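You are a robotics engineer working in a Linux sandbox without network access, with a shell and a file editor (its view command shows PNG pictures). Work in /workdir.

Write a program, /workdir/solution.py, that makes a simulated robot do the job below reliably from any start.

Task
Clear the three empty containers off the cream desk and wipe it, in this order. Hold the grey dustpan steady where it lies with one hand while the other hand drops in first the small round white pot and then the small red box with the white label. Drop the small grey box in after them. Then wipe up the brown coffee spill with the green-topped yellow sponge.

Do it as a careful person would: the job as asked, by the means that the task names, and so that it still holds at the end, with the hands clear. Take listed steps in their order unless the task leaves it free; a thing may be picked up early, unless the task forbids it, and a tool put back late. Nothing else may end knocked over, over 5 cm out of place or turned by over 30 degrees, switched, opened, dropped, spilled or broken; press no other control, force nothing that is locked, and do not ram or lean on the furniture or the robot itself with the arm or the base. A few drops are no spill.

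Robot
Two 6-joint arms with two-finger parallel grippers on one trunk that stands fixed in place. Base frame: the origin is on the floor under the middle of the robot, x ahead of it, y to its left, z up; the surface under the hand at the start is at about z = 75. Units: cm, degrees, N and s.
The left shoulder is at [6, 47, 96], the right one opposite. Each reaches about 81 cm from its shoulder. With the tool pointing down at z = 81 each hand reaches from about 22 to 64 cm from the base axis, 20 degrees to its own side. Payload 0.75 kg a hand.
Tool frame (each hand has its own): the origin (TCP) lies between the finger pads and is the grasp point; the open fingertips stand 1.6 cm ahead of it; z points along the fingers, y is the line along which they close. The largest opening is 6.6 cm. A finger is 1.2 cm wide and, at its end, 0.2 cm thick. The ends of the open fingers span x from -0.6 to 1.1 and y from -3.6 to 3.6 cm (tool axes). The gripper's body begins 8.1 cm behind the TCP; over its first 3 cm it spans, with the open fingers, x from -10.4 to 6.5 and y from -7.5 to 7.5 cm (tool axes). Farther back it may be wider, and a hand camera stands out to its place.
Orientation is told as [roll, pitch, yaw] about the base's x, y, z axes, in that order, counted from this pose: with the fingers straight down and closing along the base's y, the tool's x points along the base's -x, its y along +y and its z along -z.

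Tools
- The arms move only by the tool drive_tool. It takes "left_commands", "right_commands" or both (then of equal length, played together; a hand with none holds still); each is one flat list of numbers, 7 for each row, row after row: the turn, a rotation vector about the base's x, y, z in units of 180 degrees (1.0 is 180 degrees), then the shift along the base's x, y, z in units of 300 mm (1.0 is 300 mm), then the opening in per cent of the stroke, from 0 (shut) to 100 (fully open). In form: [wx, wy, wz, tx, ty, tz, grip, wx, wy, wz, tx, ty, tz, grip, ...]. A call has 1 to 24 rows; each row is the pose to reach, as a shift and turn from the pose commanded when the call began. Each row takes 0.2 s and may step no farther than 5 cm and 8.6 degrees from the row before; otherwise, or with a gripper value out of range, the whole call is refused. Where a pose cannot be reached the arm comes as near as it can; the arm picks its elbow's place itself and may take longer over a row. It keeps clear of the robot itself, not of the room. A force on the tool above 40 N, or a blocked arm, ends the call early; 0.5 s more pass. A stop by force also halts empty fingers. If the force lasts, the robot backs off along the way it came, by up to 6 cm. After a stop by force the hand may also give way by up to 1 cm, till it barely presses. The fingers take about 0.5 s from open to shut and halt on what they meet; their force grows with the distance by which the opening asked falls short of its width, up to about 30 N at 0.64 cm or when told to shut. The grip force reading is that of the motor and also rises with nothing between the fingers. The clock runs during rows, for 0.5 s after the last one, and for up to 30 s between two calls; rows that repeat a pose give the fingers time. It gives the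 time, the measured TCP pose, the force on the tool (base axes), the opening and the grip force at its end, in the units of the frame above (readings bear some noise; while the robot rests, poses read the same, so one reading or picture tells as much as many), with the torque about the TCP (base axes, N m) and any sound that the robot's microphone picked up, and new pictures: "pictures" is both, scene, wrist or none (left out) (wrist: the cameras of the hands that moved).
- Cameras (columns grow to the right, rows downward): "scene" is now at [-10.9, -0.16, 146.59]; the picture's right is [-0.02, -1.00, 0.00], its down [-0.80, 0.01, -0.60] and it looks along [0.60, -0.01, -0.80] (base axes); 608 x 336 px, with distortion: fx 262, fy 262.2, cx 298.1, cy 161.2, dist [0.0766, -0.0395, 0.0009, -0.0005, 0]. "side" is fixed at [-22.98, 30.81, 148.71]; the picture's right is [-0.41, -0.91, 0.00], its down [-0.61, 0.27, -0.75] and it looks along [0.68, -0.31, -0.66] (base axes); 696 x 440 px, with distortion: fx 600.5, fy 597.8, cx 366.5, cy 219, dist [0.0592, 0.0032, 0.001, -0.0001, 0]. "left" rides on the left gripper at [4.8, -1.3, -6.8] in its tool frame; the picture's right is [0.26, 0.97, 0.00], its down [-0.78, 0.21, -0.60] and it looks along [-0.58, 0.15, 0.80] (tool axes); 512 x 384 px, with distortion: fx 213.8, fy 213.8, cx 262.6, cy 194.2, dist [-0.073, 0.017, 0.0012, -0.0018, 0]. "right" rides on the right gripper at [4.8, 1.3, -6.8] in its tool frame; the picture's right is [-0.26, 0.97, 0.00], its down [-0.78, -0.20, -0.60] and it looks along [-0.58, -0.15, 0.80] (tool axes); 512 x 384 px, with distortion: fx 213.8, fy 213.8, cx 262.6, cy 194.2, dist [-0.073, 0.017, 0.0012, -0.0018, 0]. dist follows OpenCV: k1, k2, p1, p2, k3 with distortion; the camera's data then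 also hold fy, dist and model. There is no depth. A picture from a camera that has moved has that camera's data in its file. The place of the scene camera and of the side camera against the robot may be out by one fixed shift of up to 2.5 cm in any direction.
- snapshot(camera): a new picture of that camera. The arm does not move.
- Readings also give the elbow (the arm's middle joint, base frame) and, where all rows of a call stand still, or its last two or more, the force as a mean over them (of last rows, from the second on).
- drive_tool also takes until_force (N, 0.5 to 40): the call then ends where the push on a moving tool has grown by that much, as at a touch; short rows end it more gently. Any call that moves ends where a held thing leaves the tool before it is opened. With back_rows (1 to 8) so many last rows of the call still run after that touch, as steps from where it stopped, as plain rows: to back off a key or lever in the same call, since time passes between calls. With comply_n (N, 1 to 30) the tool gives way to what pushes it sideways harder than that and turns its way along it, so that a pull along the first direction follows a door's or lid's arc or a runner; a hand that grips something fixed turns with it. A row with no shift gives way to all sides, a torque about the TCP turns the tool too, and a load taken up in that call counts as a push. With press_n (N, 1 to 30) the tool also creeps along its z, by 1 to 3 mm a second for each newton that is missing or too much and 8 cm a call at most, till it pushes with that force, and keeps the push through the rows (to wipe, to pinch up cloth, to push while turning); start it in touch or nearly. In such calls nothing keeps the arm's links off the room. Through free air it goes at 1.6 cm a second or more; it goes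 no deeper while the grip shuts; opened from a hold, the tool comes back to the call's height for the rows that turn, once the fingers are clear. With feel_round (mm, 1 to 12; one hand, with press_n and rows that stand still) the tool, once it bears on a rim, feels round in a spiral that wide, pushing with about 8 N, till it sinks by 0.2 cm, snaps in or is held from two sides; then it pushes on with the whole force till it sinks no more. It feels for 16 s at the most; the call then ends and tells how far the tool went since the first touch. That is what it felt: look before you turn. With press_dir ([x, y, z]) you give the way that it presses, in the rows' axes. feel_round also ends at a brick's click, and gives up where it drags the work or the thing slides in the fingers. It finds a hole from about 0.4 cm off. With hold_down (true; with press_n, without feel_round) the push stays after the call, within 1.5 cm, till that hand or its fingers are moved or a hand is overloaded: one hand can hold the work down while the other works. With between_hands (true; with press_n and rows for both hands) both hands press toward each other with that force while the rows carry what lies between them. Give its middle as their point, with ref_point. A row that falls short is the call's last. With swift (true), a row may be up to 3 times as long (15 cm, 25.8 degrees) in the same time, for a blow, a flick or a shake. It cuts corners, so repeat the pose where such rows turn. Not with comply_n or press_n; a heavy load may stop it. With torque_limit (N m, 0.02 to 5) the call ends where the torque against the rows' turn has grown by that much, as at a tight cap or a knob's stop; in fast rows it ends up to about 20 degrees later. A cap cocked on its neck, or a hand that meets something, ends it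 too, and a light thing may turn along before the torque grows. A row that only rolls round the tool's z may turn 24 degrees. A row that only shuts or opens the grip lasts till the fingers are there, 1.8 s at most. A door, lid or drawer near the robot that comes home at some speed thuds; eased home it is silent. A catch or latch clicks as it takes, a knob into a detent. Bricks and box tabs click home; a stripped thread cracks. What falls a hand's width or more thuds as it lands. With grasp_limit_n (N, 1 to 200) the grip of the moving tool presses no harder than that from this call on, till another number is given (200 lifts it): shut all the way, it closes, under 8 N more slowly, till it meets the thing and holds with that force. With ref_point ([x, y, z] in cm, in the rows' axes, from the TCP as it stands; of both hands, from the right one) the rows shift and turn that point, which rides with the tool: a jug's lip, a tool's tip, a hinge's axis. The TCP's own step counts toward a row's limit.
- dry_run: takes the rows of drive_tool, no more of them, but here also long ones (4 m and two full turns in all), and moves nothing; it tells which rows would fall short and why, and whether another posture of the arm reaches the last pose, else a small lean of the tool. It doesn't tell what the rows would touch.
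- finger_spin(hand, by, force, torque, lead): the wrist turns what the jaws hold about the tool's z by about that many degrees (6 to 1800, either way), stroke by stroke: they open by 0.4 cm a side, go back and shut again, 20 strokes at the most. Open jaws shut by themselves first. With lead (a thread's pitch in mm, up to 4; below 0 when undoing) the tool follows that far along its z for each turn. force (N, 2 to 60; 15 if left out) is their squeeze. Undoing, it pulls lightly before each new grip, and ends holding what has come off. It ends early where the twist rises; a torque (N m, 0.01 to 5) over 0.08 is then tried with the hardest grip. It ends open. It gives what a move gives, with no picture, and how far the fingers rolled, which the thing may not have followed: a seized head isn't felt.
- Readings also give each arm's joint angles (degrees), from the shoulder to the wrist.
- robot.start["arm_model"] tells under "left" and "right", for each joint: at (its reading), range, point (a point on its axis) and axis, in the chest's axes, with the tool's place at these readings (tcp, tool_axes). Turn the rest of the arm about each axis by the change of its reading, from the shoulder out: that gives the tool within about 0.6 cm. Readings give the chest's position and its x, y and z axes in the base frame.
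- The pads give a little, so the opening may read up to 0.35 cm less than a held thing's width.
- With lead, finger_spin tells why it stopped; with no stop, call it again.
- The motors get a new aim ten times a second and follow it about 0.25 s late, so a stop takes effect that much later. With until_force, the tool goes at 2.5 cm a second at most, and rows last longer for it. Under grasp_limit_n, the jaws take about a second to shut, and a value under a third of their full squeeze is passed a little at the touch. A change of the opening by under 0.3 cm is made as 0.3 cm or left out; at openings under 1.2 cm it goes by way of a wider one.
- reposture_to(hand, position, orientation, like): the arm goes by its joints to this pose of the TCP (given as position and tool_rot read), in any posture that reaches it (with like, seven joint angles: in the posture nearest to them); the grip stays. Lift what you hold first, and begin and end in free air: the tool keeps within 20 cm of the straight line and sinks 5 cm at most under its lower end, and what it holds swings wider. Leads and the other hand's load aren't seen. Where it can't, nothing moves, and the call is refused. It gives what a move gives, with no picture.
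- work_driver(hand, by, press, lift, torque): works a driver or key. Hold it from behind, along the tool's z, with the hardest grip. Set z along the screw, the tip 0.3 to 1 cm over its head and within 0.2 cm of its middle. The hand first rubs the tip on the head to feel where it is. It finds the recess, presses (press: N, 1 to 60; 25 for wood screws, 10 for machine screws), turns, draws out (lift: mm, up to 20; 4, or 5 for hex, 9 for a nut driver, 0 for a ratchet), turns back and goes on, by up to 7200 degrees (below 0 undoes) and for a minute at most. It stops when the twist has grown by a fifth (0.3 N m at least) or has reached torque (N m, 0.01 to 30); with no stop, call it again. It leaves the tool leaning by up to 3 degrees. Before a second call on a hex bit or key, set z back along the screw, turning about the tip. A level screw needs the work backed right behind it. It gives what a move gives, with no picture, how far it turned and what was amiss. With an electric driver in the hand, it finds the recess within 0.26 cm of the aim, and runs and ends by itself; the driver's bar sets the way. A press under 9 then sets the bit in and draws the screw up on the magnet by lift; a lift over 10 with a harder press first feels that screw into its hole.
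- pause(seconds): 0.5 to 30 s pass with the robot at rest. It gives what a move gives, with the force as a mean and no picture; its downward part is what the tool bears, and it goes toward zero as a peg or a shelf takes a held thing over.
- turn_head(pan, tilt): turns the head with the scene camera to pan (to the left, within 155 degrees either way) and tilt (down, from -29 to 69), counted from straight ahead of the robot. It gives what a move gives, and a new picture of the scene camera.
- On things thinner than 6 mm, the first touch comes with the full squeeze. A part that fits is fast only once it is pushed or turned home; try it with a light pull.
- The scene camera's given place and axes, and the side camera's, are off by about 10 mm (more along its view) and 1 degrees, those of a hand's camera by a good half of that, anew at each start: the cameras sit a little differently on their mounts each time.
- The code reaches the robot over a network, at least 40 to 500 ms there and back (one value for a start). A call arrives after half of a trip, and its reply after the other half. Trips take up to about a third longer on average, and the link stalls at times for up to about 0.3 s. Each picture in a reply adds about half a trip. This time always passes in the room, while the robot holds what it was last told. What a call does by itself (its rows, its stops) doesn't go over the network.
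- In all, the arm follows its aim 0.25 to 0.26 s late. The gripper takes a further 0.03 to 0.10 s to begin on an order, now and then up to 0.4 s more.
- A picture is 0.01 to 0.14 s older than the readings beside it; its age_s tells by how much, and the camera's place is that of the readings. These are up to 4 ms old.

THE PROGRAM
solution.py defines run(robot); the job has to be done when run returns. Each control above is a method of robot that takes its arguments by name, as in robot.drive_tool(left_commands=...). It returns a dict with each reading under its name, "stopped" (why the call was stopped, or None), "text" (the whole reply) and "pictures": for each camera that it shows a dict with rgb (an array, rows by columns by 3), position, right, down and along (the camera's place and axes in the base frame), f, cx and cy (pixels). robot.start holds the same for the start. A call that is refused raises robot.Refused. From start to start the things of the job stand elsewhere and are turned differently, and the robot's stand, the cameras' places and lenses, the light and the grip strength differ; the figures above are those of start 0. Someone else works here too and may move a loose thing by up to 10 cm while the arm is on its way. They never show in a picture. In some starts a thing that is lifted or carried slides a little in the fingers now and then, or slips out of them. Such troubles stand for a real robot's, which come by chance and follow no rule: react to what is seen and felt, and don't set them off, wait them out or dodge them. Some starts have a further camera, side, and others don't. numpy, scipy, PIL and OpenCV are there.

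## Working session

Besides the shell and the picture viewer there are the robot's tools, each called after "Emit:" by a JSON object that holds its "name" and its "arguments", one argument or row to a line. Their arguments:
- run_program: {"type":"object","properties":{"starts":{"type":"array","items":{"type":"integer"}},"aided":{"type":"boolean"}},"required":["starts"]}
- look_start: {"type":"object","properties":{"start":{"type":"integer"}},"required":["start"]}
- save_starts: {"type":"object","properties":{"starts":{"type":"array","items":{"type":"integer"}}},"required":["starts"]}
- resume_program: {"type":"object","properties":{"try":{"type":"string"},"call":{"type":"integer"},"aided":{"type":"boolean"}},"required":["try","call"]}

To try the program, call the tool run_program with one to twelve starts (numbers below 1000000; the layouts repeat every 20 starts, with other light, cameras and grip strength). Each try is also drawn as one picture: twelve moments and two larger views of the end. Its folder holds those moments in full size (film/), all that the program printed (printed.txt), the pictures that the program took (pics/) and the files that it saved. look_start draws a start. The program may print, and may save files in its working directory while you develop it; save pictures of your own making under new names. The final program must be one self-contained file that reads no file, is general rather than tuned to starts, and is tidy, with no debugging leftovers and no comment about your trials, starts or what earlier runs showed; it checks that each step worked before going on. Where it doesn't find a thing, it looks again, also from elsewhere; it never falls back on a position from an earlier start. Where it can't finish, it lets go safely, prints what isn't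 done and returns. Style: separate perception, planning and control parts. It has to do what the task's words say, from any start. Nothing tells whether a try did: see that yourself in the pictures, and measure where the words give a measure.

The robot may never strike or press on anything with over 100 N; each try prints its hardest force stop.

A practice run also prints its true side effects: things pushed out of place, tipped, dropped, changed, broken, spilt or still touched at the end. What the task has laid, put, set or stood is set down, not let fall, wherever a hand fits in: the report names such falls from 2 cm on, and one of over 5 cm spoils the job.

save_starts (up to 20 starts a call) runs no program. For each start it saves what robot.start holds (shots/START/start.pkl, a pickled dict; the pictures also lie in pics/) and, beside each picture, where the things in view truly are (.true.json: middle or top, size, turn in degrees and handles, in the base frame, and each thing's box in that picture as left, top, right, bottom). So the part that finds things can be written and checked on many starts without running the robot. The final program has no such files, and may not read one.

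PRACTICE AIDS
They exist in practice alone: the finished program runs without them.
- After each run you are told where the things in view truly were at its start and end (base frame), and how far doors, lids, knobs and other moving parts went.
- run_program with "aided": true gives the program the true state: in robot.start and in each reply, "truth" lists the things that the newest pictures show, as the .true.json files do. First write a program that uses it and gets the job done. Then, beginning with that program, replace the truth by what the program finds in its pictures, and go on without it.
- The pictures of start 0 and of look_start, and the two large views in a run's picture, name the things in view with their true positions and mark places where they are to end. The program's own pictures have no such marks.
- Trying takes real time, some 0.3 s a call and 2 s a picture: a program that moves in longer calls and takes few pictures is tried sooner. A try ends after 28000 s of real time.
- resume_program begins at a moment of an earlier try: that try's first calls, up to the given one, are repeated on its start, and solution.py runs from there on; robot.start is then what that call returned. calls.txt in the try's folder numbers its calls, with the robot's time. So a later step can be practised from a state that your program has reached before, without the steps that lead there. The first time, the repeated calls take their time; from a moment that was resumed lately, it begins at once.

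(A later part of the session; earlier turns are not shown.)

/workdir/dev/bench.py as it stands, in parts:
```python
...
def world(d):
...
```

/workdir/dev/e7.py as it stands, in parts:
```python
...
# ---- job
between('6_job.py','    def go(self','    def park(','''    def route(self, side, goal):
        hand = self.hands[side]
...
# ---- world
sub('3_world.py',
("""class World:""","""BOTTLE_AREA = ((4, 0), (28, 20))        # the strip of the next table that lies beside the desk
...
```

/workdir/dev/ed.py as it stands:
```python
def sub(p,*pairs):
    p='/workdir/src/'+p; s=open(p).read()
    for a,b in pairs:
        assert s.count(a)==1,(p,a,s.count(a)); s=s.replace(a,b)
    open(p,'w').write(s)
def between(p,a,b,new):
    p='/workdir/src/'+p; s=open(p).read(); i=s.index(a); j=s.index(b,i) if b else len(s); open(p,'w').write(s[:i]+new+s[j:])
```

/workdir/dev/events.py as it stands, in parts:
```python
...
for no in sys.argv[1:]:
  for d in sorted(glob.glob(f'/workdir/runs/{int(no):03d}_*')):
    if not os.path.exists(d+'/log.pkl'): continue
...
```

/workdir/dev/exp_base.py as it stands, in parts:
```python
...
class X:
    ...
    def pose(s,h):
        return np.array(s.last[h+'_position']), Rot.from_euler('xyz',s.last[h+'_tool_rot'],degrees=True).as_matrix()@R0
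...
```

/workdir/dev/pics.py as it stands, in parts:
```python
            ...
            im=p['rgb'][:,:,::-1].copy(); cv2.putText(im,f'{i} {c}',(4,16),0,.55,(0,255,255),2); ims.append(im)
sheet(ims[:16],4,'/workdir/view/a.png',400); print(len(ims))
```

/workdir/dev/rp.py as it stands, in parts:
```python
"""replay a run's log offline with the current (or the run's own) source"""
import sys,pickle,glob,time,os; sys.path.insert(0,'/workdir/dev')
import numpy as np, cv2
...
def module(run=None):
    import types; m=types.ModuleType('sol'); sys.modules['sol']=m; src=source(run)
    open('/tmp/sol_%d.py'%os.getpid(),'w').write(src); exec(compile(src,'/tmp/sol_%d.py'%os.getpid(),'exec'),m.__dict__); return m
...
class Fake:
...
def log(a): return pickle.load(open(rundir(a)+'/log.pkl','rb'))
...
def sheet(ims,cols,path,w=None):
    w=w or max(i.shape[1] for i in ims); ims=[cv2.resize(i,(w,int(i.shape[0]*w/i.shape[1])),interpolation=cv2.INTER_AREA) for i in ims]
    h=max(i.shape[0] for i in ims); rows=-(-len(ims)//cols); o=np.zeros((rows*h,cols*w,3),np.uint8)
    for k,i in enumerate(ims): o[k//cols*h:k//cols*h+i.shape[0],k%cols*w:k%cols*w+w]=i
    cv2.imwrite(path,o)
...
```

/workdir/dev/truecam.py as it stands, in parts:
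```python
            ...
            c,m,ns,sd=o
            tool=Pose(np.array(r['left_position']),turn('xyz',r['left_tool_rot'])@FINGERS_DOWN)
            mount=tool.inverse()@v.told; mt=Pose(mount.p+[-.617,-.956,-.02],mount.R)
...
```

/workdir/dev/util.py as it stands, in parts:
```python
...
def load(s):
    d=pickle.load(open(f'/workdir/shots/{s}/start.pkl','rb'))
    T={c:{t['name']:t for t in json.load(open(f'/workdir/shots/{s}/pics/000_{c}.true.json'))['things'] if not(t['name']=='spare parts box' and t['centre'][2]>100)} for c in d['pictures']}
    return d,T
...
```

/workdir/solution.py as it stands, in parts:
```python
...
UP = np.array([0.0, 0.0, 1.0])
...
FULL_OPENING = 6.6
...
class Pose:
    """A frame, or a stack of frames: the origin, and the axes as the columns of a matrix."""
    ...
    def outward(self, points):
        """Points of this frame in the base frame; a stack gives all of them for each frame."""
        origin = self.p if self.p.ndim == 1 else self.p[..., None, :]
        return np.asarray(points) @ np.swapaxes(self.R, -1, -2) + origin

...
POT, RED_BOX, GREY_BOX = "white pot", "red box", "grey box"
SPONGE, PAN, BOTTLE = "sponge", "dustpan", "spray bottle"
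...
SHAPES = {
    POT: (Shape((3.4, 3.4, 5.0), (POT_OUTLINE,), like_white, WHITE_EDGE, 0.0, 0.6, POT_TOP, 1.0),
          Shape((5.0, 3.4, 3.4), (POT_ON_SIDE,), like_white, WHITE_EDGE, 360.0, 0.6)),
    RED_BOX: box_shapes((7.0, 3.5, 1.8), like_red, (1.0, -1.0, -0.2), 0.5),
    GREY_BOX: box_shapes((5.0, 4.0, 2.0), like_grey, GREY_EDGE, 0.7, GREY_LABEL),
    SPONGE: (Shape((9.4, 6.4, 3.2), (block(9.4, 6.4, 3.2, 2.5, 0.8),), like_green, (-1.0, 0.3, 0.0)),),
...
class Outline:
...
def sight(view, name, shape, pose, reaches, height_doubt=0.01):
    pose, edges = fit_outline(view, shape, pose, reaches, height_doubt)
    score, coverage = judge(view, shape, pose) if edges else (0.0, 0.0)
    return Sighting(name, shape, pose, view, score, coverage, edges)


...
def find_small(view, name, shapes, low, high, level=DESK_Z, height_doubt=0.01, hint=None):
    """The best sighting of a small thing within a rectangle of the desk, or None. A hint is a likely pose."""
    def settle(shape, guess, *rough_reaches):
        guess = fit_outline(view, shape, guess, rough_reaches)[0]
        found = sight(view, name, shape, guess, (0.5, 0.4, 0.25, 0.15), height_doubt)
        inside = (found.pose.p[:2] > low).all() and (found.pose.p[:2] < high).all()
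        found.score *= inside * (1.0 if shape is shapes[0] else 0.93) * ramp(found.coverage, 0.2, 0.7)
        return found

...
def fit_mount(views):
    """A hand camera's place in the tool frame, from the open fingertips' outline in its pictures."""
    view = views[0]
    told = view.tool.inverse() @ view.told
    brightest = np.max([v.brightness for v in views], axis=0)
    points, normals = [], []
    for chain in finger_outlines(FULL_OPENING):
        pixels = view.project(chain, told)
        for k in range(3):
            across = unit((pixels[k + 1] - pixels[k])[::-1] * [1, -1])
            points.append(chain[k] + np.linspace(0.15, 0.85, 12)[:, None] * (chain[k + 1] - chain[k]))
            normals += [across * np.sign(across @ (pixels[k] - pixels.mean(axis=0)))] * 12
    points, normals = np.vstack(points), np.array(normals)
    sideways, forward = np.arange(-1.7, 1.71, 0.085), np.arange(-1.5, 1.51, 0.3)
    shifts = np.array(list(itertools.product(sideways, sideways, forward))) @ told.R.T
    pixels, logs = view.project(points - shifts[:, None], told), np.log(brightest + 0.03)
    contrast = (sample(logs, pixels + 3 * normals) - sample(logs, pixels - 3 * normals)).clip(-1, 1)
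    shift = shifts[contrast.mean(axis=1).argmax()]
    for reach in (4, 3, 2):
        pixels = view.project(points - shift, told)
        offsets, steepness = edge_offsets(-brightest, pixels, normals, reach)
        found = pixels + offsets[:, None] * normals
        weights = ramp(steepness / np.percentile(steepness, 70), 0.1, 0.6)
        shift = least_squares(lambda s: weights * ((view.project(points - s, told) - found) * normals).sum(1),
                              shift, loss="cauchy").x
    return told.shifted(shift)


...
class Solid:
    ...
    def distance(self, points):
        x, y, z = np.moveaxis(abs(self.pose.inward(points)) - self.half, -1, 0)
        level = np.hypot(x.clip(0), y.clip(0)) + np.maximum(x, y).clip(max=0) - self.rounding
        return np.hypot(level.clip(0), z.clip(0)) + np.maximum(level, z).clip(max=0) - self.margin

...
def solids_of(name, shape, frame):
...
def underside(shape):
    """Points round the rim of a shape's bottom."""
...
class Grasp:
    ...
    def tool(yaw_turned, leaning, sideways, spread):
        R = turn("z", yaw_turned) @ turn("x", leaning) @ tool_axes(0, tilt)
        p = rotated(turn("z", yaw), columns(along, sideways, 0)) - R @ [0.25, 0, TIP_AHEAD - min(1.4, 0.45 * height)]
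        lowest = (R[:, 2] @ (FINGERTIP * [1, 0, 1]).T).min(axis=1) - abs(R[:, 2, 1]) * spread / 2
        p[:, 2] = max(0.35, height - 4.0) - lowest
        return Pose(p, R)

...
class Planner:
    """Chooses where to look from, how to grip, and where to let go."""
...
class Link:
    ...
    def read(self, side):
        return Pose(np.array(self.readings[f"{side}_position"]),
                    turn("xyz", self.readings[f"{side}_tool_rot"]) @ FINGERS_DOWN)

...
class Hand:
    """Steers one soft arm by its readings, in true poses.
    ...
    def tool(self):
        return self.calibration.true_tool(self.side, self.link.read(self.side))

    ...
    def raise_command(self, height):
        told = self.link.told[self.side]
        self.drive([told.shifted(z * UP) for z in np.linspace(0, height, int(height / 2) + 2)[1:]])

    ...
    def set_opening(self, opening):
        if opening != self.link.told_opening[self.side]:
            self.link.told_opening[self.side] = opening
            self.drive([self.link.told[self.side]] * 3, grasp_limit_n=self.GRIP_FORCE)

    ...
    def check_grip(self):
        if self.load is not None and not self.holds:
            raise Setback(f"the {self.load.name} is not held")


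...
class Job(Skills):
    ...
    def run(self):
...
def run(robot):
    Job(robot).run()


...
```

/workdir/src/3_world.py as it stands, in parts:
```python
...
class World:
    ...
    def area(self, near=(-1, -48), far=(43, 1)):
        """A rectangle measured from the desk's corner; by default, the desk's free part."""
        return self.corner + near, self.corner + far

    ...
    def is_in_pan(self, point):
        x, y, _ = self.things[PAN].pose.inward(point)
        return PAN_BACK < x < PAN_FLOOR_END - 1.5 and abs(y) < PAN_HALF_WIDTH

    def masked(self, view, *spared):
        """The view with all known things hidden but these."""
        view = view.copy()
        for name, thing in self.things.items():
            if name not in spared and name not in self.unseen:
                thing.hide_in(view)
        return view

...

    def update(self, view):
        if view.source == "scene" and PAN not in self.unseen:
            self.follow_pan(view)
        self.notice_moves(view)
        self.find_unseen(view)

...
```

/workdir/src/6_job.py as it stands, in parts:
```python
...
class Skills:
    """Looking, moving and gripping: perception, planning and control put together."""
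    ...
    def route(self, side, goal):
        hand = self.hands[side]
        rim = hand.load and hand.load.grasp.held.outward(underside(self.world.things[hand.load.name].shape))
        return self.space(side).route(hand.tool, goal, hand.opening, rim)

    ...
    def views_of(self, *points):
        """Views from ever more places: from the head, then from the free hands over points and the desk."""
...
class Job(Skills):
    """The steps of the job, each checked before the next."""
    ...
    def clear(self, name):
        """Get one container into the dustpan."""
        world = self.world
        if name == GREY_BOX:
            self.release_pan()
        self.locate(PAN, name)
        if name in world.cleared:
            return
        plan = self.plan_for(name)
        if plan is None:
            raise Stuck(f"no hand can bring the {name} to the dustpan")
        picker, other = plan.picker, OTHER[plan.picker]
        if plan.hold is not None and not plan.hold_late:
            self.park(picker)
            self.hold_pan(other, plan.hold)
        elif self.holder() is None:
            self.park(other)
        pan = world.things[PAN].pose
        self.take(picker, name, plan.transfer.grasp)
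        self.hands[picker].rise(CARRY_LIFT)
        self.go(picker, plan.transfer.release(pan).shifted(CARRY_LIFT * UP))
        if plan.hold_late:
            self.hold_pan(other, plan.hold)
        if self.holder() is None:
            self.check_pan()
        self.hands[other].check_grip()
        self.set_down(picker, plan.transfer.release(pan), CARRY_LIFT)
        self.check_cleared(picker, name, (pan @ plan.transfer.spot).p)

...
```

```bash
cd /workdir && export OMP_NUM_THREADS=1 OPENBLAS_NUM_THREADS=1 && cat dev/tap.py && python - <<'EOF'
import sys; sys.path.insert(0,'dev')
from ed import *
sub('3_world.py',
('''    def update(self, view):
''','''    def settle(self, name, views):
        """Decide on which side a tumbled thing rests; one view alone often leaves that open."""
        place, views = self.things[name].pose.p[:2], [self.masked(view, name) for view in views]
        candidates = (find_small(view, name, (shape,), place - 5, place + 5) for view in views for shape in SHAPES[name])

        def support(found):
            return sum(sight(view, name, found.shape, found.pose, (0.5, 0.3, 0.2)).score for view in views)

        self.place(max(filter(None, candidates), key=support, default=self.things[name]))

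    def update(self, view):
'''))
sub('6_job.py',
('''        if name in world.cleared:
            return
        plan =''','''        if name in world.cleared:
            return
        if name in world.tumbled:
            world.settle(name, list(itertools.islice(self.views_of(world.things[name].pose.p), 1, 5)))
        plan ='''))
EOF
cat > dev/trouble.py <<'EOF'

# ---- practice troubles ----
_init, _take, _travel = Job.__init__, Skills.take, Hand.travel
def _i(s, robot):
    _init(s, robot); r = np.random.default_rng(int(abs(sum(robot.start["left_position"]) * 100 + robot.start["pictures"]["scene"]["f"] * 1000)))
    T.update(rng=r, slip=[POT, POT, RED_BOX, GREY_BOX, SPONGE][r.integers(5)], move=[POT, RED_BOX, GREY_BOX, SPONGE, PAN][r.integers(5)])
    print("trouble", T["slip"], T["move"])
T = {}
_with, _either, _sponge = Planner.with_pan_held, Planner.with_either_hand, Planner.sponge_plan
def _shift(w, names):
    if T["move"] in names:
        n, T["move"], r = T["move"], None, T["rng"]; t = w.things[n]
        for _ in range(200):
            a, d = r.uniform(0, 6.3), r.uniform(3, 10); p = t.pose.p + [d * np.cos(a), d * np.sin(a), 0]; lo, hi = w.area((4, -45), (36, -4))
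            if (p[:2] > lo).all() and (p[:2] < hi).all() and all(min(s.distance(np.array([*(Pose(p, t.pose.R).outward(underside(t.shape)) if n == PAN else [p])]) + UP).min() for s in solids_of(m, o.shape, o.pose)) > (2 if n == PAN else 5) for m, o in w.things.items() if m != n) and (n == PAN or not w.is_in_pan(p)):
                w.things[n] = replace(t, pose=Pose(p, t.pose.R)); print("belief shifted", n, np.round(p - t.pose.p, 1)); break
def _w(s, names, holding=None): _shift(s.world, [names[0]] + [PAN] * (holding is None)); return _with(s, names, holding)
def _e(s, name): _shift(s.world, [name]); return _either(s, name)
def _s(s): _shift(s.world, [SPONGE]); return _sponge(s)
def _t(h, route):
    if h.load is not None and h.load.name == T["slip"]:
        T["slip"] = None; k = max(2, int(len(route) * T["rng"].uniform(0, 0.55))); _travel(h, route[:k]); o = h.link.told_opening[h.side]
        h.set_opening(FULL_OPENING); print("let fall at", np.round(h.tool.p, 1))
        if h.load.name == SPONGE: h.raise_command(5)
        h.set_opening(o); h.check_grip(); route = route[k - 1:]
    _travel(h, route)
Job.__init__, Planner.with_pan_held, Planner.with_either_hand, Planner.sponge_plan, Hand.travel = _i, _w, _e, _s, _t

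EOF
cat > build.sh <<'EOF'
#!/bin/sh
cd /workdir
cat src/*.py > solution.py
[ "$1" = trouble ] && cat dev/trouble.py >> solution.py
[ "$1" = final ] || cat dev/tap.py >> solution.py
python -m py_compile solution.py && python -m pyflakes solution.py 2>/dev/null
awk 'length>120{print FILENAME": "FNR}' src/*.py
true
EOF
./build.sh; timeout 500 python dev/t_plan.py
```

```text
# ---- dev only ----
import pickle as _pk, traceback as _tb, time as _tm
_LOG = []
class _Tap:
    def __init__(s, robot):
        s._r = robot; s.start = robot.start; s.Refused = robot.Refused; _LOG.append(('start', {}, robot.start))
    def __getattr__(s, n):
        def f(**kw):
            try: r = getattr(s._r, n)(**kw)
            except s._r.Refused as e:
                _LOG.append((n, kw, {'refused': str(e)})); raise
            _LOG.append((n, kw, r)); return r
        return f
_real_run = run
def run(robot):
    try: _real_run(_Tap(robot))
    except Exception: print(_tb.format_exc()[-1500:])
    finally:
        _pk.dump(_LOG, open('log.pkl', 'wb')); print('calls', len(_LOG), 'cpu', round(_tm.process_time()))
src/3_world.py: 121
0 hold right [ 38 -33  15   0] x-11 c0.3 total 15  r11
   whi l c0.4+3.0 [ 54 -13  11   0] op6.6 -> [ 60 -15  13   0] [8.8 8.3 0.9] 15 10 t4
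   red l c1.1+2.7 [ 40 -54  27   0] op6.6 -> [ 65 -20  27   0] [4.3 2.7 1.7] 10 11 t2
   gre l c1.5+5.8 [59 34 24  0] op6.6 -> [71 10 42  0] [ 6.1 -3.9  1.4] 14 14 t1 | spo left c1.3 [ 44 -14   0   0] 15 n54 6 z3.5
1 hold right [28 -3 14 26] x-11 c1.8 total 24  r11
   whi l c1.3+4.4 [64 -9 20  0] op6.6 -> [64 15 20  0] [2.2 8.5 0.8] 19 15 t3
   red l c0.5+3.8 [ 45 -46  13   0] op6.6 -> [ 63 -22  31   0] [7.9 6.5 1.9] 14 8 t1
   gre l c3.8+4.4 [68 -7 29  0] op6.6 -> [70 10 43  0] [ 7.3 -1.2  1.9] 15 14 t1 | spo left c0.4 [ 53 -40   0   0] 17 n54 10 z3.5
3 hold right [ 61 -45   0  25] x-15 c2.7 total 9  r17
   whi l c0.1+1.4 [ 60 -18  11   0] op6.6 -> [52 11 11  0] [ 6.5 -7.1  0.8] 18 12 t4
   red l c0.2+1.4 [ 38 -33   5   0] op6.6 -> [ 58 -33   5   0] [ 7.6 -0.   0.8] 10 9 t2
   gre l c2.4+1.7 [64 35 26  0] op6.6 -> [ 64 -22  26   0] [5.8 7.1 0.8] 18 23 t1 | spo left c0.1 [52  2  0  0] 16 n53 8 z3.5
4 hold right [ 40 -73  15  12] x-8 c2.2 total 26  r16
   whi l c0.1+3.0 [57  7 17  0] op6.6 -> [ 64 -14  17   0] [4.4 8.7 0.8] 16 7 t7
   red l c1.3+8.5 [51 54  5  0] op6.6 -> [ 69 -17  33   0] [6.5 3.  2.9] 15 16 t2
   gre r c7.2+2.5 [ 71 -14  41   3] op6.6 -> [43 42 34  0] [ 6.3 -5.3  1.1] 20 13 t2 | spo left c2.5 [ 47 -81   0   0] 31 n52 17 z3.5
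5 hold right [ 53 -45  15  12] x-15 c1.9 total 20  r13
   whi l c0.8+2.9 [50 31 28  0] op6.6 -> [67 11 34  0] [7.1 0.7 1.1] 13 11 t4
   red l c4.8+2.0 [ 43  -9  10 -12] op5.0 -> [61 20 10  0] [ 7.6 -6.2  0.8] 12 9 t2
   gre r c3.6+2.0 [68 27 35  0] op6.6 -> [35 41 35  0] [6.3 6.6 0.8] 19 15 t2 | spo left c0.2 [ 54 -25   0   0] 17 n52 9 z3.5
6 hold left [66 55 45  0] x-8 c5.6 total 32  r20
   whi r c1.5+2.2 [ 67 -27  33   0] op6.6 -> [52 43 33  0] [6.2 3.5 0.8] 26 15 t7
   red r c0.5+0.5 [ 59 -39  10   0] op6.6 -> [45 -2 10  0] [ 6.  -5.8  0.8] 25 16 t2
   gre l c7.9+10.2 [ 69 -29  38  11] op6.6 -> [ 68 -29  39   0] [4.9 8.  1.2] 20 8 t1 | spo left c0.7 [49 44  0  0] 17 n52 10 z3.5
7 hold right [ 40 -70  29  14] x-11 c2.3 total 31  r16
   whi l c0.5+5.3 [56 25 26  0] op6.6 -> [67 -9 26  0] [2.1 7.6 1.7] 16 8 t8
   red l c1.1+11.9 [ 52 -55  25   0] op6.6 -> [72  3 41  0] [6.7 4.3 3.9] 11 13 t2
   gre r c7.4+2.1 [ 69  39  28 -13] op5.5 -> [47 26 23  0] [ 5.1 -2.6  1. ] 19 10 t2 | spo left c1.7 [ 48 -10   0   0] 19 n52 11 z3.5
8 hold left [ 63 -26  30   0] x-14 c1.2 total 37 LATE r18
   whi r c0.8+1.9 [64 23 23  0] op6.6 -> [46 18 22  0] [1.8 6.9 0.8] 18 10 t4 hold left [ 63 -12  27 -28] x-14 c3.6 total 18  r18
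   red r c0.5+1.7 [ 54 -25  22   0] op6.6 -> [39 46 22  0] [4.9 0.6 1.1] 22 27 t3
   gre r c5.3+3.3 [ 69 -46  36   7] op6.6 -> [ 33 -44  29   0] [ 4.  -7.8  1.1] 20 16 t1 | spo left c1.8 [50 28  0  0] 20 n54 8 z3.5
9 hold right [ 56 -21   0  12] x-12 c0.6 total 17  r15
   whi l c0.2+1.6 [49 23 16  0] op6.6 -> [60  7 16  0] [ 7.1 -8.2  0.8] 13 9 t6
   red l c4.0+4.1 [ 43 -86  27  -2] op6.6 -> [67  7 29  0] [ 8.7 -0.9  0.9] 21 20 t2
   gre l c2.7+4.8 [64  2 31  0] op6.6 -> [64 31 23  0] [ 3.  -4.5  1.1] 15 13 t1 | spo left c0.3 [ 50 -32   0   0] 15 n53 8 z3.5
10 hold left [ 69  76  11 -41] x-14 c7.4 total 21  r20
   whi r c2.9+3.4 [71  1 43  0] op6.6 -> [50 42 43  0] [5.4 8.5 0.8] 20 10 t5
   red r c0.8+0.8 [ 58 -55   7   0] op6.6 -> [38 -7  7  0] [ 3.  -5.9  0.8] 31 19 t2
   gre r c1.2+1.5 [ 65 -22  22   1] op6.6 -> [46 29 22  0] [7.3 2.  0.8] 12 12 t2 | spo left c0.2 [56 24  0  0] 17 n52 8 z3.5
11 hold right [ 61 -44  15  12] x-15 c1.6 total 17  r21
   whi l c0.1+3.7 [ 56 -10  17   0] op6.6 -> [ 60 -32  17   0] [ 7.7 -9.2  0.8] 16 7 t4
   red l c2.4+2.8 [ 49 -80  29   0] op6.6 -> [68 -8 31  0] [7.9 1.4 0.9] 12 16 t2
   gre l c0.7+3.3 [61 36 23  0] op6.6 -> [66  3 23  0] [ 3.  -5.4  1.9] 18 15 t1 | spo left c0.5 [50 44  0  0] 11 n53 10 z3.5
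12 hold right [ 56 -38  15  12] x-12 c0.8 total 20  r15
   whi l c1.0+2.6 [ 66 -17  27   0] op6.6 -> [ 64 -16  27   0] [ 2.7 -7.2  0.8] 19 8 t3
   red l c0.6+4.7 [ 55 -46  19   0] op6.6 -> [62 23 19  0] [ 8.2 -6.5  0.8] 8 15 t1
   gre l c6.3+3.3 [67 49 38 -9] op6.6 -> [70  2 38  0] [7.3 2.1 0.8] 14 16 t1 | spo left c1.2 [54 67  0  0] 15 n54 15 z3.5
13 hold right [ 40  90 -12   0] x-12 c5.1 total 44  r19
   whi l c1.1+7.8 [60  8 28  0] op6.6 -> [ 66 -29  28   0] [1.5 8.5 1.6] 17 9 t6
   red l c2.3+12.3 [ 48 -77  31   0] op6.6 -> [71  4 40  0] [7.2 6.5 2.5] 12 18 t2
   gre l c3.5+9.7 [63 47 40  0] op6.6 -> [71 -3 40  0] [3.2 1.5 3.3] 11 13 t1 | spo left c0.1 [47 -2  0  0] 13 n52 8 z3.5
14 hold left [ 73 -89  -9  41] x-12 c12.1 total 28  r22
   whi r c1.3+2.2 [68 -2 33  0] op6.6 -> [45 35 25  0] [ 6.5 -4.9  1. ] 19 11 t5
   red r c0.4+0.6 [57 39  1  0] op6.6 -> [ 46 -12   1   0] [4.7 3.5 0.8] 12 12 t1
   gre l c9.2+8.0 [64 69 33 -9] op6.6 -> [ 68 -10  33   0] [4.8 8.6 0.8] 19 17 t1 | spo left c0.7 [50  7  0  0] 11 n52 7 z3.5
15 hold right [ 57 -55   0   0] x-12 c0.9 total 13  r16
   whi l c0.3+1.6 [ 61 -32  17   0] op6.6 -> [ 61 -15  17   0] [ 5.8 -7.1  0.8] 18 10 t3
   red l c0.8+3.1 [43 40 25  0] op6.6 -> [67 27 34  0] [7.2 6.  1.3] 13 11 t1
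   gre l c4.2+2.5 [ 67 -11  26   7] op6.6 -> [66 -2 26  0] [ 2.7 -2.6  1.3] 18 14 t1 | spo left c1.2 [57 60  0  0] 15 n54 13 z3.5
16 hold right [ 42 -47  15   0] x-11 c0.6 total 20  r11
   whi l c0.2+2.7 [ 56 -19  19   0] op6.6 -> [63 -9 19  0] [4.1 9.1 0.8] 16 7 t4
   red l c1.1+7.4 [ 39 -16  14   0] op6.6 -> [68 12 29  0] [9.2 4.4 1.7] 11 13 t1
   gre l c2.4+7.4 [67  1 30  0] op6.6 -> [69  4 34  0] [3.  0.4 1.9] 10 13 t1 | spo left c0.2 [47 25  0  0] 13 n54 7 z3.5
17 hold right [ 58 -12   0  12] x-12 c0.6 total 22  r16
   whi l c0.7+3.6 [56 51 19  0] op6.6 -> [65  4 19  0] [ 8.4 -8.8  0.8] 16 11 t3
   red l c0.0+6.5 [47  2 14  0] op6.6 -> [66 25 32  0] [ 1.4 -6.1  1.9] 9 9 t1
   gre l c3.5+5.9 [69 19 38  0] op6.6 -> [69 -4 38  0] [ 8.1 -3.4  1.9] 12 14 t1 | spo left c2.3 [52 85  0  0] 20 n54 18 z3.5
18 hold right [ 43 -61  15  12] x-11 c1.4 total 13  r14
   whi l c0.0+1.6 [56 -3  9  0] op6.6 -> [57 -9  9  0] [3.9 8.5 0.8] 16 9 t4
   red l c0.7+4.1 [45 31 21  0] op6.6 -> [63 19 20  0] [9.4 4.7 0.9] 10 9 t2
   gre l c1.6+2.1 [ 63 -38  23   0] op6.6 -> [66 -5 23  0] [ 4.1 -1.5  0.8] 13 13 t1 | spo left c1.4 [45 71  0  0] 18 n54 16 z3.5
19 hold right [ 34 -67   0  12] x-14 c2.1 total 31  r15
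   whi l c2.1+7.3 [58 47 43  0] op6.6 -> [ 72 -14  47   0] [8.1 8.  0.9] 16 14 t6
   red l c2.2+9.1 [48 82 21  0] op6.6 -> [70  7 36  0] [1.9 5.6 3.3] 21 21 t2
   gre r c3.3+3.2 [70  4 40  0] op6.6 -> [46 30 35  0] [ 8.1 -1.3  1. ] 19 11 t1 | spo left c0.2 [54 13  0  0] 18 n52 8 z3.5
```

```bash
cd /workdir && export OMP_NUM_THREADS=1 OPENBLAS_NUM_THREADS=1 && python - <<'EOF'
import sys; sys.path.insert(0,'dev')
from ed import *
sub('3_world.py',
('''        candidates = (find_small(view, name, (shape,), place - 5, place + 5) for view in views for shape in SHAPES[name])
''','''        candidates = [find_small(view, name, (shape,), place - 5, place + 5)
                      for view, shape in itertools.product(views, SHAPES[name])]
'''))
EOF
ls runs/019_start15 runs/019_start15/film; cat > dev/ends.py <<'EOF'
"""python dev/ends.py RUNNO: first and last head pictures of the desk"""
import sys; sys.path.insert(0,'/workdir/dev')
from rp import *
import json
ims=[]
for no in sys.argv[1:]:
  for d in sorted(glob.glob(f'/workdir/runs/{int(no):03d}_*'),key=lambda d:int(d.split('start')[-1])):
    fs=sorted(glob.glob(d+'/pics/*scene.png')); row=[]
    for f in (fs[1] if len(fs)>1 else fs[0],fs[-1]):
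        im=cv2.resize(cv2.imread(f)[115:215,195:385],None,fx=2,fy=2,interpolation=cv2.INTER_CUBIC); row.append(im)
    cv2.putText(row[0],os.path.basename(d),(2,14),0,.5,(0,255,255),1); ims.append(np.hstack(row))
sheet(ims,2,'/workdir/view/a.png')
EOF
python dev/ends.py 19
```

```text
runs/019_start15:
calls.txt
film
film.png
log.pkl
marked
pics
printed.txt
solution.py
trace.txt

runs/019_start15/film:
00_0s.png
01_16s.png
02_42s.png
03_58s.png
04_81s.png
05_100s.png
06_123s.png
07_149s.png
08_179s.png
09_197s.png
10_246s.png
11_260s.png
```

View /workdir/view/a.png

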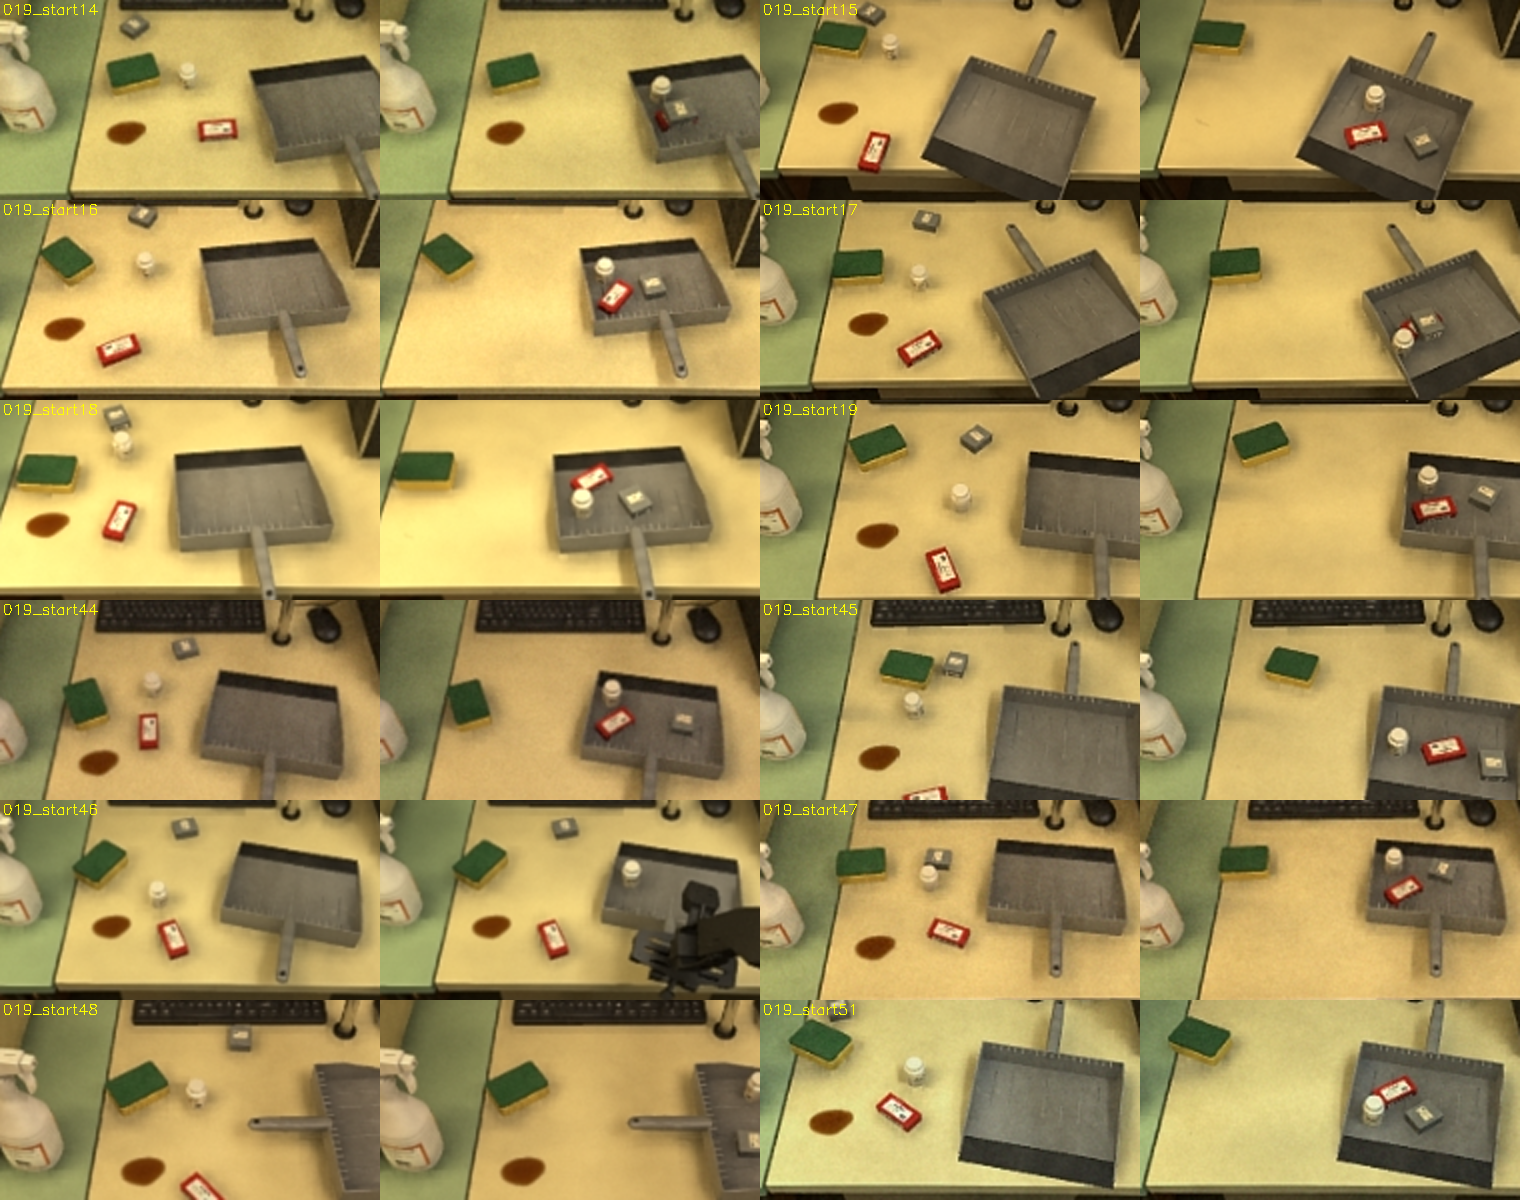

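```bash
cd /workdir && export OMP_NUM_THREADS=1 OPENBLAS_NUM_THREADS=1 && for s in 15 16 17 18 19 44 45 47 51; do echo "== $s"; grep -E "scrub" runs/019_start$s/trace.txt | tail -5 | head -4 | cut -c1-100; done; python - <<'EOF'
import cv2,glob,numpy as np
ims=[]
for s,(x,y) in ((15,(229,173)),(16,(227,179)),(47,(252,188))):
    f=sorted(glob.glob(f'runs/019_start{s}/pics/*scene.png'))
    for g in (f[1],f[-1]): ims.append(cv2.resize(cv2.imread(g)[y-16:y+16,x-22:x+22],None,fx=6,fy=6,interpolation=cv2.INTER_CUBIC))
cv2.imwrite('view/a.png',np.hstack(ims))
EOF
```

```text
== 15
137 l n 1 t 228  38.7  22.3  77.6 lag -0.3  0.1  0.6 F -3 2 7 op 1.84 g9 descend<scrub  
138 l n24 t 233  38.3  19.0  77.4 lag -0.4  0.1  0.4 F -5 2 5 op 1.84 g9 scrub<wipe  
139 l n24 t 239  45.3  26.0  77.3 lag -0.3 -0.0  0.3 F -6 2 5 op 1.84 g9 scrub<wipe  
140 l n 4 t 241  42.4  21.4  77.3 lag -0.0  0.5  0.3 F -0 2 4 op 1.84 g9 scrub<wipe  
== 16
135 l n 1 t 200  33.7  27.5  77.8 lag -0.0  0.2  0.6 F 2 -2 7 op 1.86 g10 descend<scrub  
136 l n24 t 205  33.0  24.1  77.5 lag -0.5  0.1  0.3 F -6 3 8 op 1.86 g9 scrub<wipe  
137 l n24 t 211  39.4  30.4  77.5 lag -0.4 -0.0  0.3 F 1 -3 5 op 1.86 g9 scrub<wipe  
138 l n 4 t 212  36.6  25.8  77.5 lag -0.1  0.5  0.3 F -5 6 5 op 1.86 g10 scrub<wipe  
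== 17
162 l n 1 t 268  33.7  18.3  77.6 lag -0.2  0.3  0.7 F -6 5 8 op 1.90 g9 descend<scrub  
163 l n24 t 273  32.8  14.6  77.5 lag -0.4 -0.1  0.5 F -8 8 5 op 1.90 g9 scrub<wipe  
164 l n24 t 279  41.6  21.0  77.4 lag -0.5 -0.3  0.4 F -6 1 4 op 1.90 g9 scrub<wipe  
165 l n 5 t 280  37.6  16.1  77.4 lag  0.1  0.3  0.4 F 4 -2 6 op 1.90 g9 scrub<wipe  
== 18
136 l n 1 t 205  33.7  26.8  77.3 lag -0.3  0.5  0.5 F -6 6 7 op 1.90 g9 descend<scrub  
137 l n24 t 211  33.2  23.2  77.3 lag -0.4  0.2  0.5 F -8 6 6 op 1.90 g9 scrub<wipe  
138 l n24 t 216  39.6  29.5  77.2 lag -0.5 -0.1  0.5 F -6 1 5 op 1.90 g9 scrub<wipe  
139 l n 4 t 218  36.9  25.0  77.2 lag  0.0  0.7  0.4 F -6 7 4 op 1.90 g8 scrub<wipe  
== 19
136 l n 1 t 199  33.8  17.6  77.8 lag -0.1  0.1  0.9 F 3 -4 7 op 1.87 g9 descend<scrub  
137 l n24 t 204  36.0  17.5  77.5 lag -0.5  0.1  0.7 F -11 7 5 op 1.87 g9 scrub<wipe  
138 l n24 t 210  39.3  18.1  77.4 lag  0.1  0.5  0.6 F -4 5 6 op 1.87 g10 scrub<wipe  
139 l n 1 t 211  38.0  16.6  77.5 lag  0.1  0.5  0.6 F -5 8 4 op 1.87 g9 scrub<wipe  
== 44
137 l n 1 t 243  29.1  18.5  77.6 lag -0.0  0.0  0.8 F 2 -2 7 op 1.82 g10 descend<scrub  
138 l n24 t 248  29.9  16.9  77.3 lag -0.4 -0.1  0.6 F -7 6 5 op 1.82 g9 scrub<wipe  
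139 l n24 t 254  36.5  20.7  77.3 lag -0.1  0.3  0.5 F 2 0 5 op 1.80 g10 scrub<wipe  
140 l n 3 t 256  33.1  17.2  77.3 lag  0.1  0.5  0.5 F -0 3 6 op 1.80 g9 scrub<wipe  
== 45
139 l n 1 t 207  28.4  18.6  77.5 lag -0.4  0.5  0.7 F -7 8 8 op 1.92 g9 descend<scrub  
140 l n24 t 213  29.7  16.6  77.5 lag -0.4  0.1  0.7 F -6 5 5 op 1.92 g9 scrub<wipe  
141 l n24 t 218  37.4  21.2  77.4 lag -0.3 -0.1  0.6 F -1 -2 4 op 1.92 g9 scrub<wipe  
142 l n 4 t 220  32.9  16.7  77.4 lag  0.1  0.5  0.6 F -5 8 3 op 1.92 g8 scrub<wipe  
== 47
137 l n 1 t 219  29.2  18.3  77.5 lag  0.1 -0.2  0.9 F 1 -1 8 op 1.86 g9 descend<scrub  
138 l n24 t 224  29.9  16.9  77.3 lag -0.4 -0.1  0.7 F -8 8 6 op 1.86 g9 scrub<wipe  
139 l n24 t 230  36.6  20.7  77.3 lag  0.0  0.3  0.7 F -7 8 5 op 1.86 g10 scrub<wipe  
140 l n 3 t 231  33.2  17.1  77.4 lag  0.2  0.3  0.7 F -5 7 6 op 1.86 g10 scrub<wipe  
== 51
137 l n 1 t 235  33.9  22.7  77.7 lag -0.1  0.2  0.7 F 1 -2 7 op 1.87 g10 descend<scrub  
138 l n24 t 241  32.9  19.4  77.5 lag -0.6  0.2  0.4 F -4 1 7 op 1.87 g9 scrub<wipe  
139 l n24 t 246  40.6  25.6  77.4 lag -0.4 -0.1  0.3 F 4 -6 5 op 1.86 g9 scrub<wipe  
140 l n 4 t 248  37.5  21.4  77.4 lag -0.0  0.5  0.3 F 4 -0 5 op 1.86 g9 scrub<wipe  
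```

View /workdir/view/a.png

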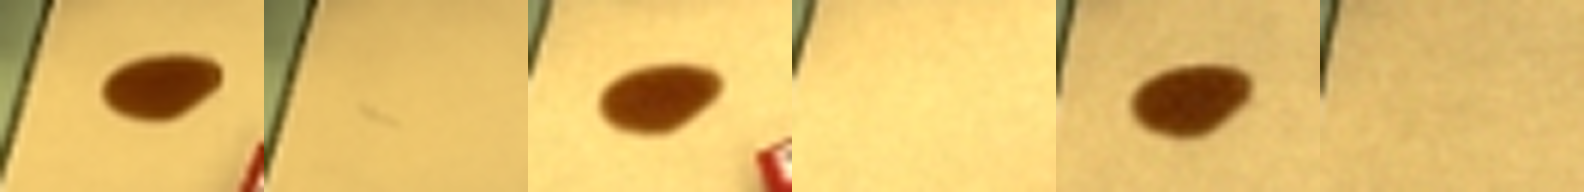

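```bash
cd /workdir && python - <<'EOF'
import cv2,glob,numpy as np
a=cv2.imread('runs/019_start15/film.png'); b=cv2.imread('runs/019_start15/film/11_260s.png'); print(a.shape,b.shape)
cv2.imwrite('view/a.png',a[int(a.shape[0]*.55):])
EOF
```

```text
(1000, 1280, 3) (400, 640, 3)
```

View /workdir/view/a.png

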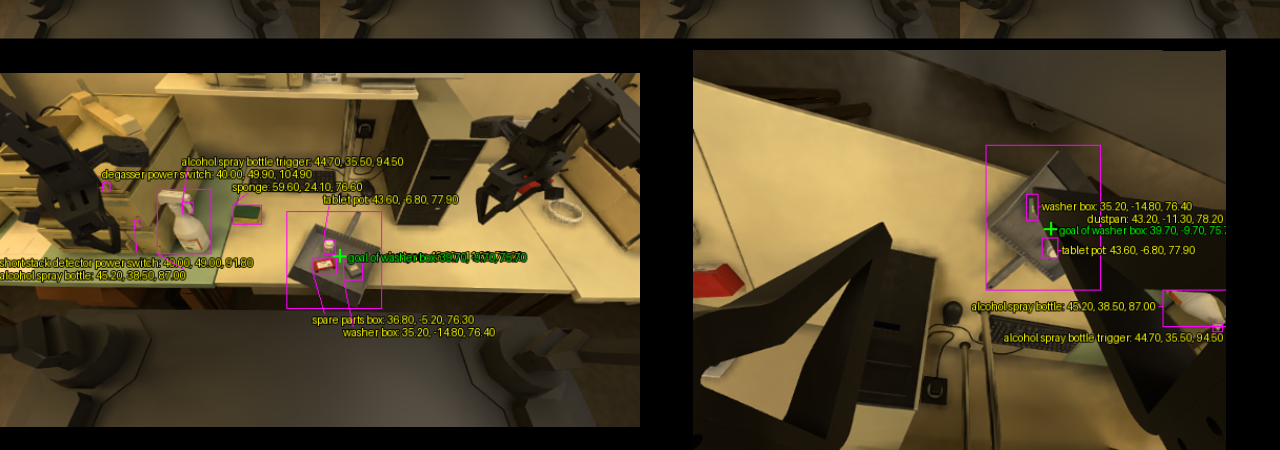

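```bash
cd /workdir && export OMP_NUM_THREADS=1 OPENBLAS_NUM_THREADS=1 && ./build.sh trouble && cat > /tmp/a.py <<'EOF'
import sys; sys.path.insert(0,'/workdir/dev')
from rp import *
import rp
src=open('/workdir/solution.py').read().split('# ---- dev only ----')[0]; rp.source=lambda run=None:src
for mv in('white pot','dustpan'):
    S=rp.module(); f=Fake(log('19.16')[:30]); job=S.Job(f); S.T['move']=mv
    try: job.run()
    except End as e: print(e)
EOF
python /tmp/a.py
```

```text
trouble sponge white pot
belief shifted white pot [-6.6  4.   0. ]
log ends
trouble sponge white pot
belief shifted dustpan [-6.6  4.   0. ]
Setback: the dustpan is not where it was.
diverged at 29: drive_tool ['right_commands', 'pictures'] vs snapshot ['camera']
```

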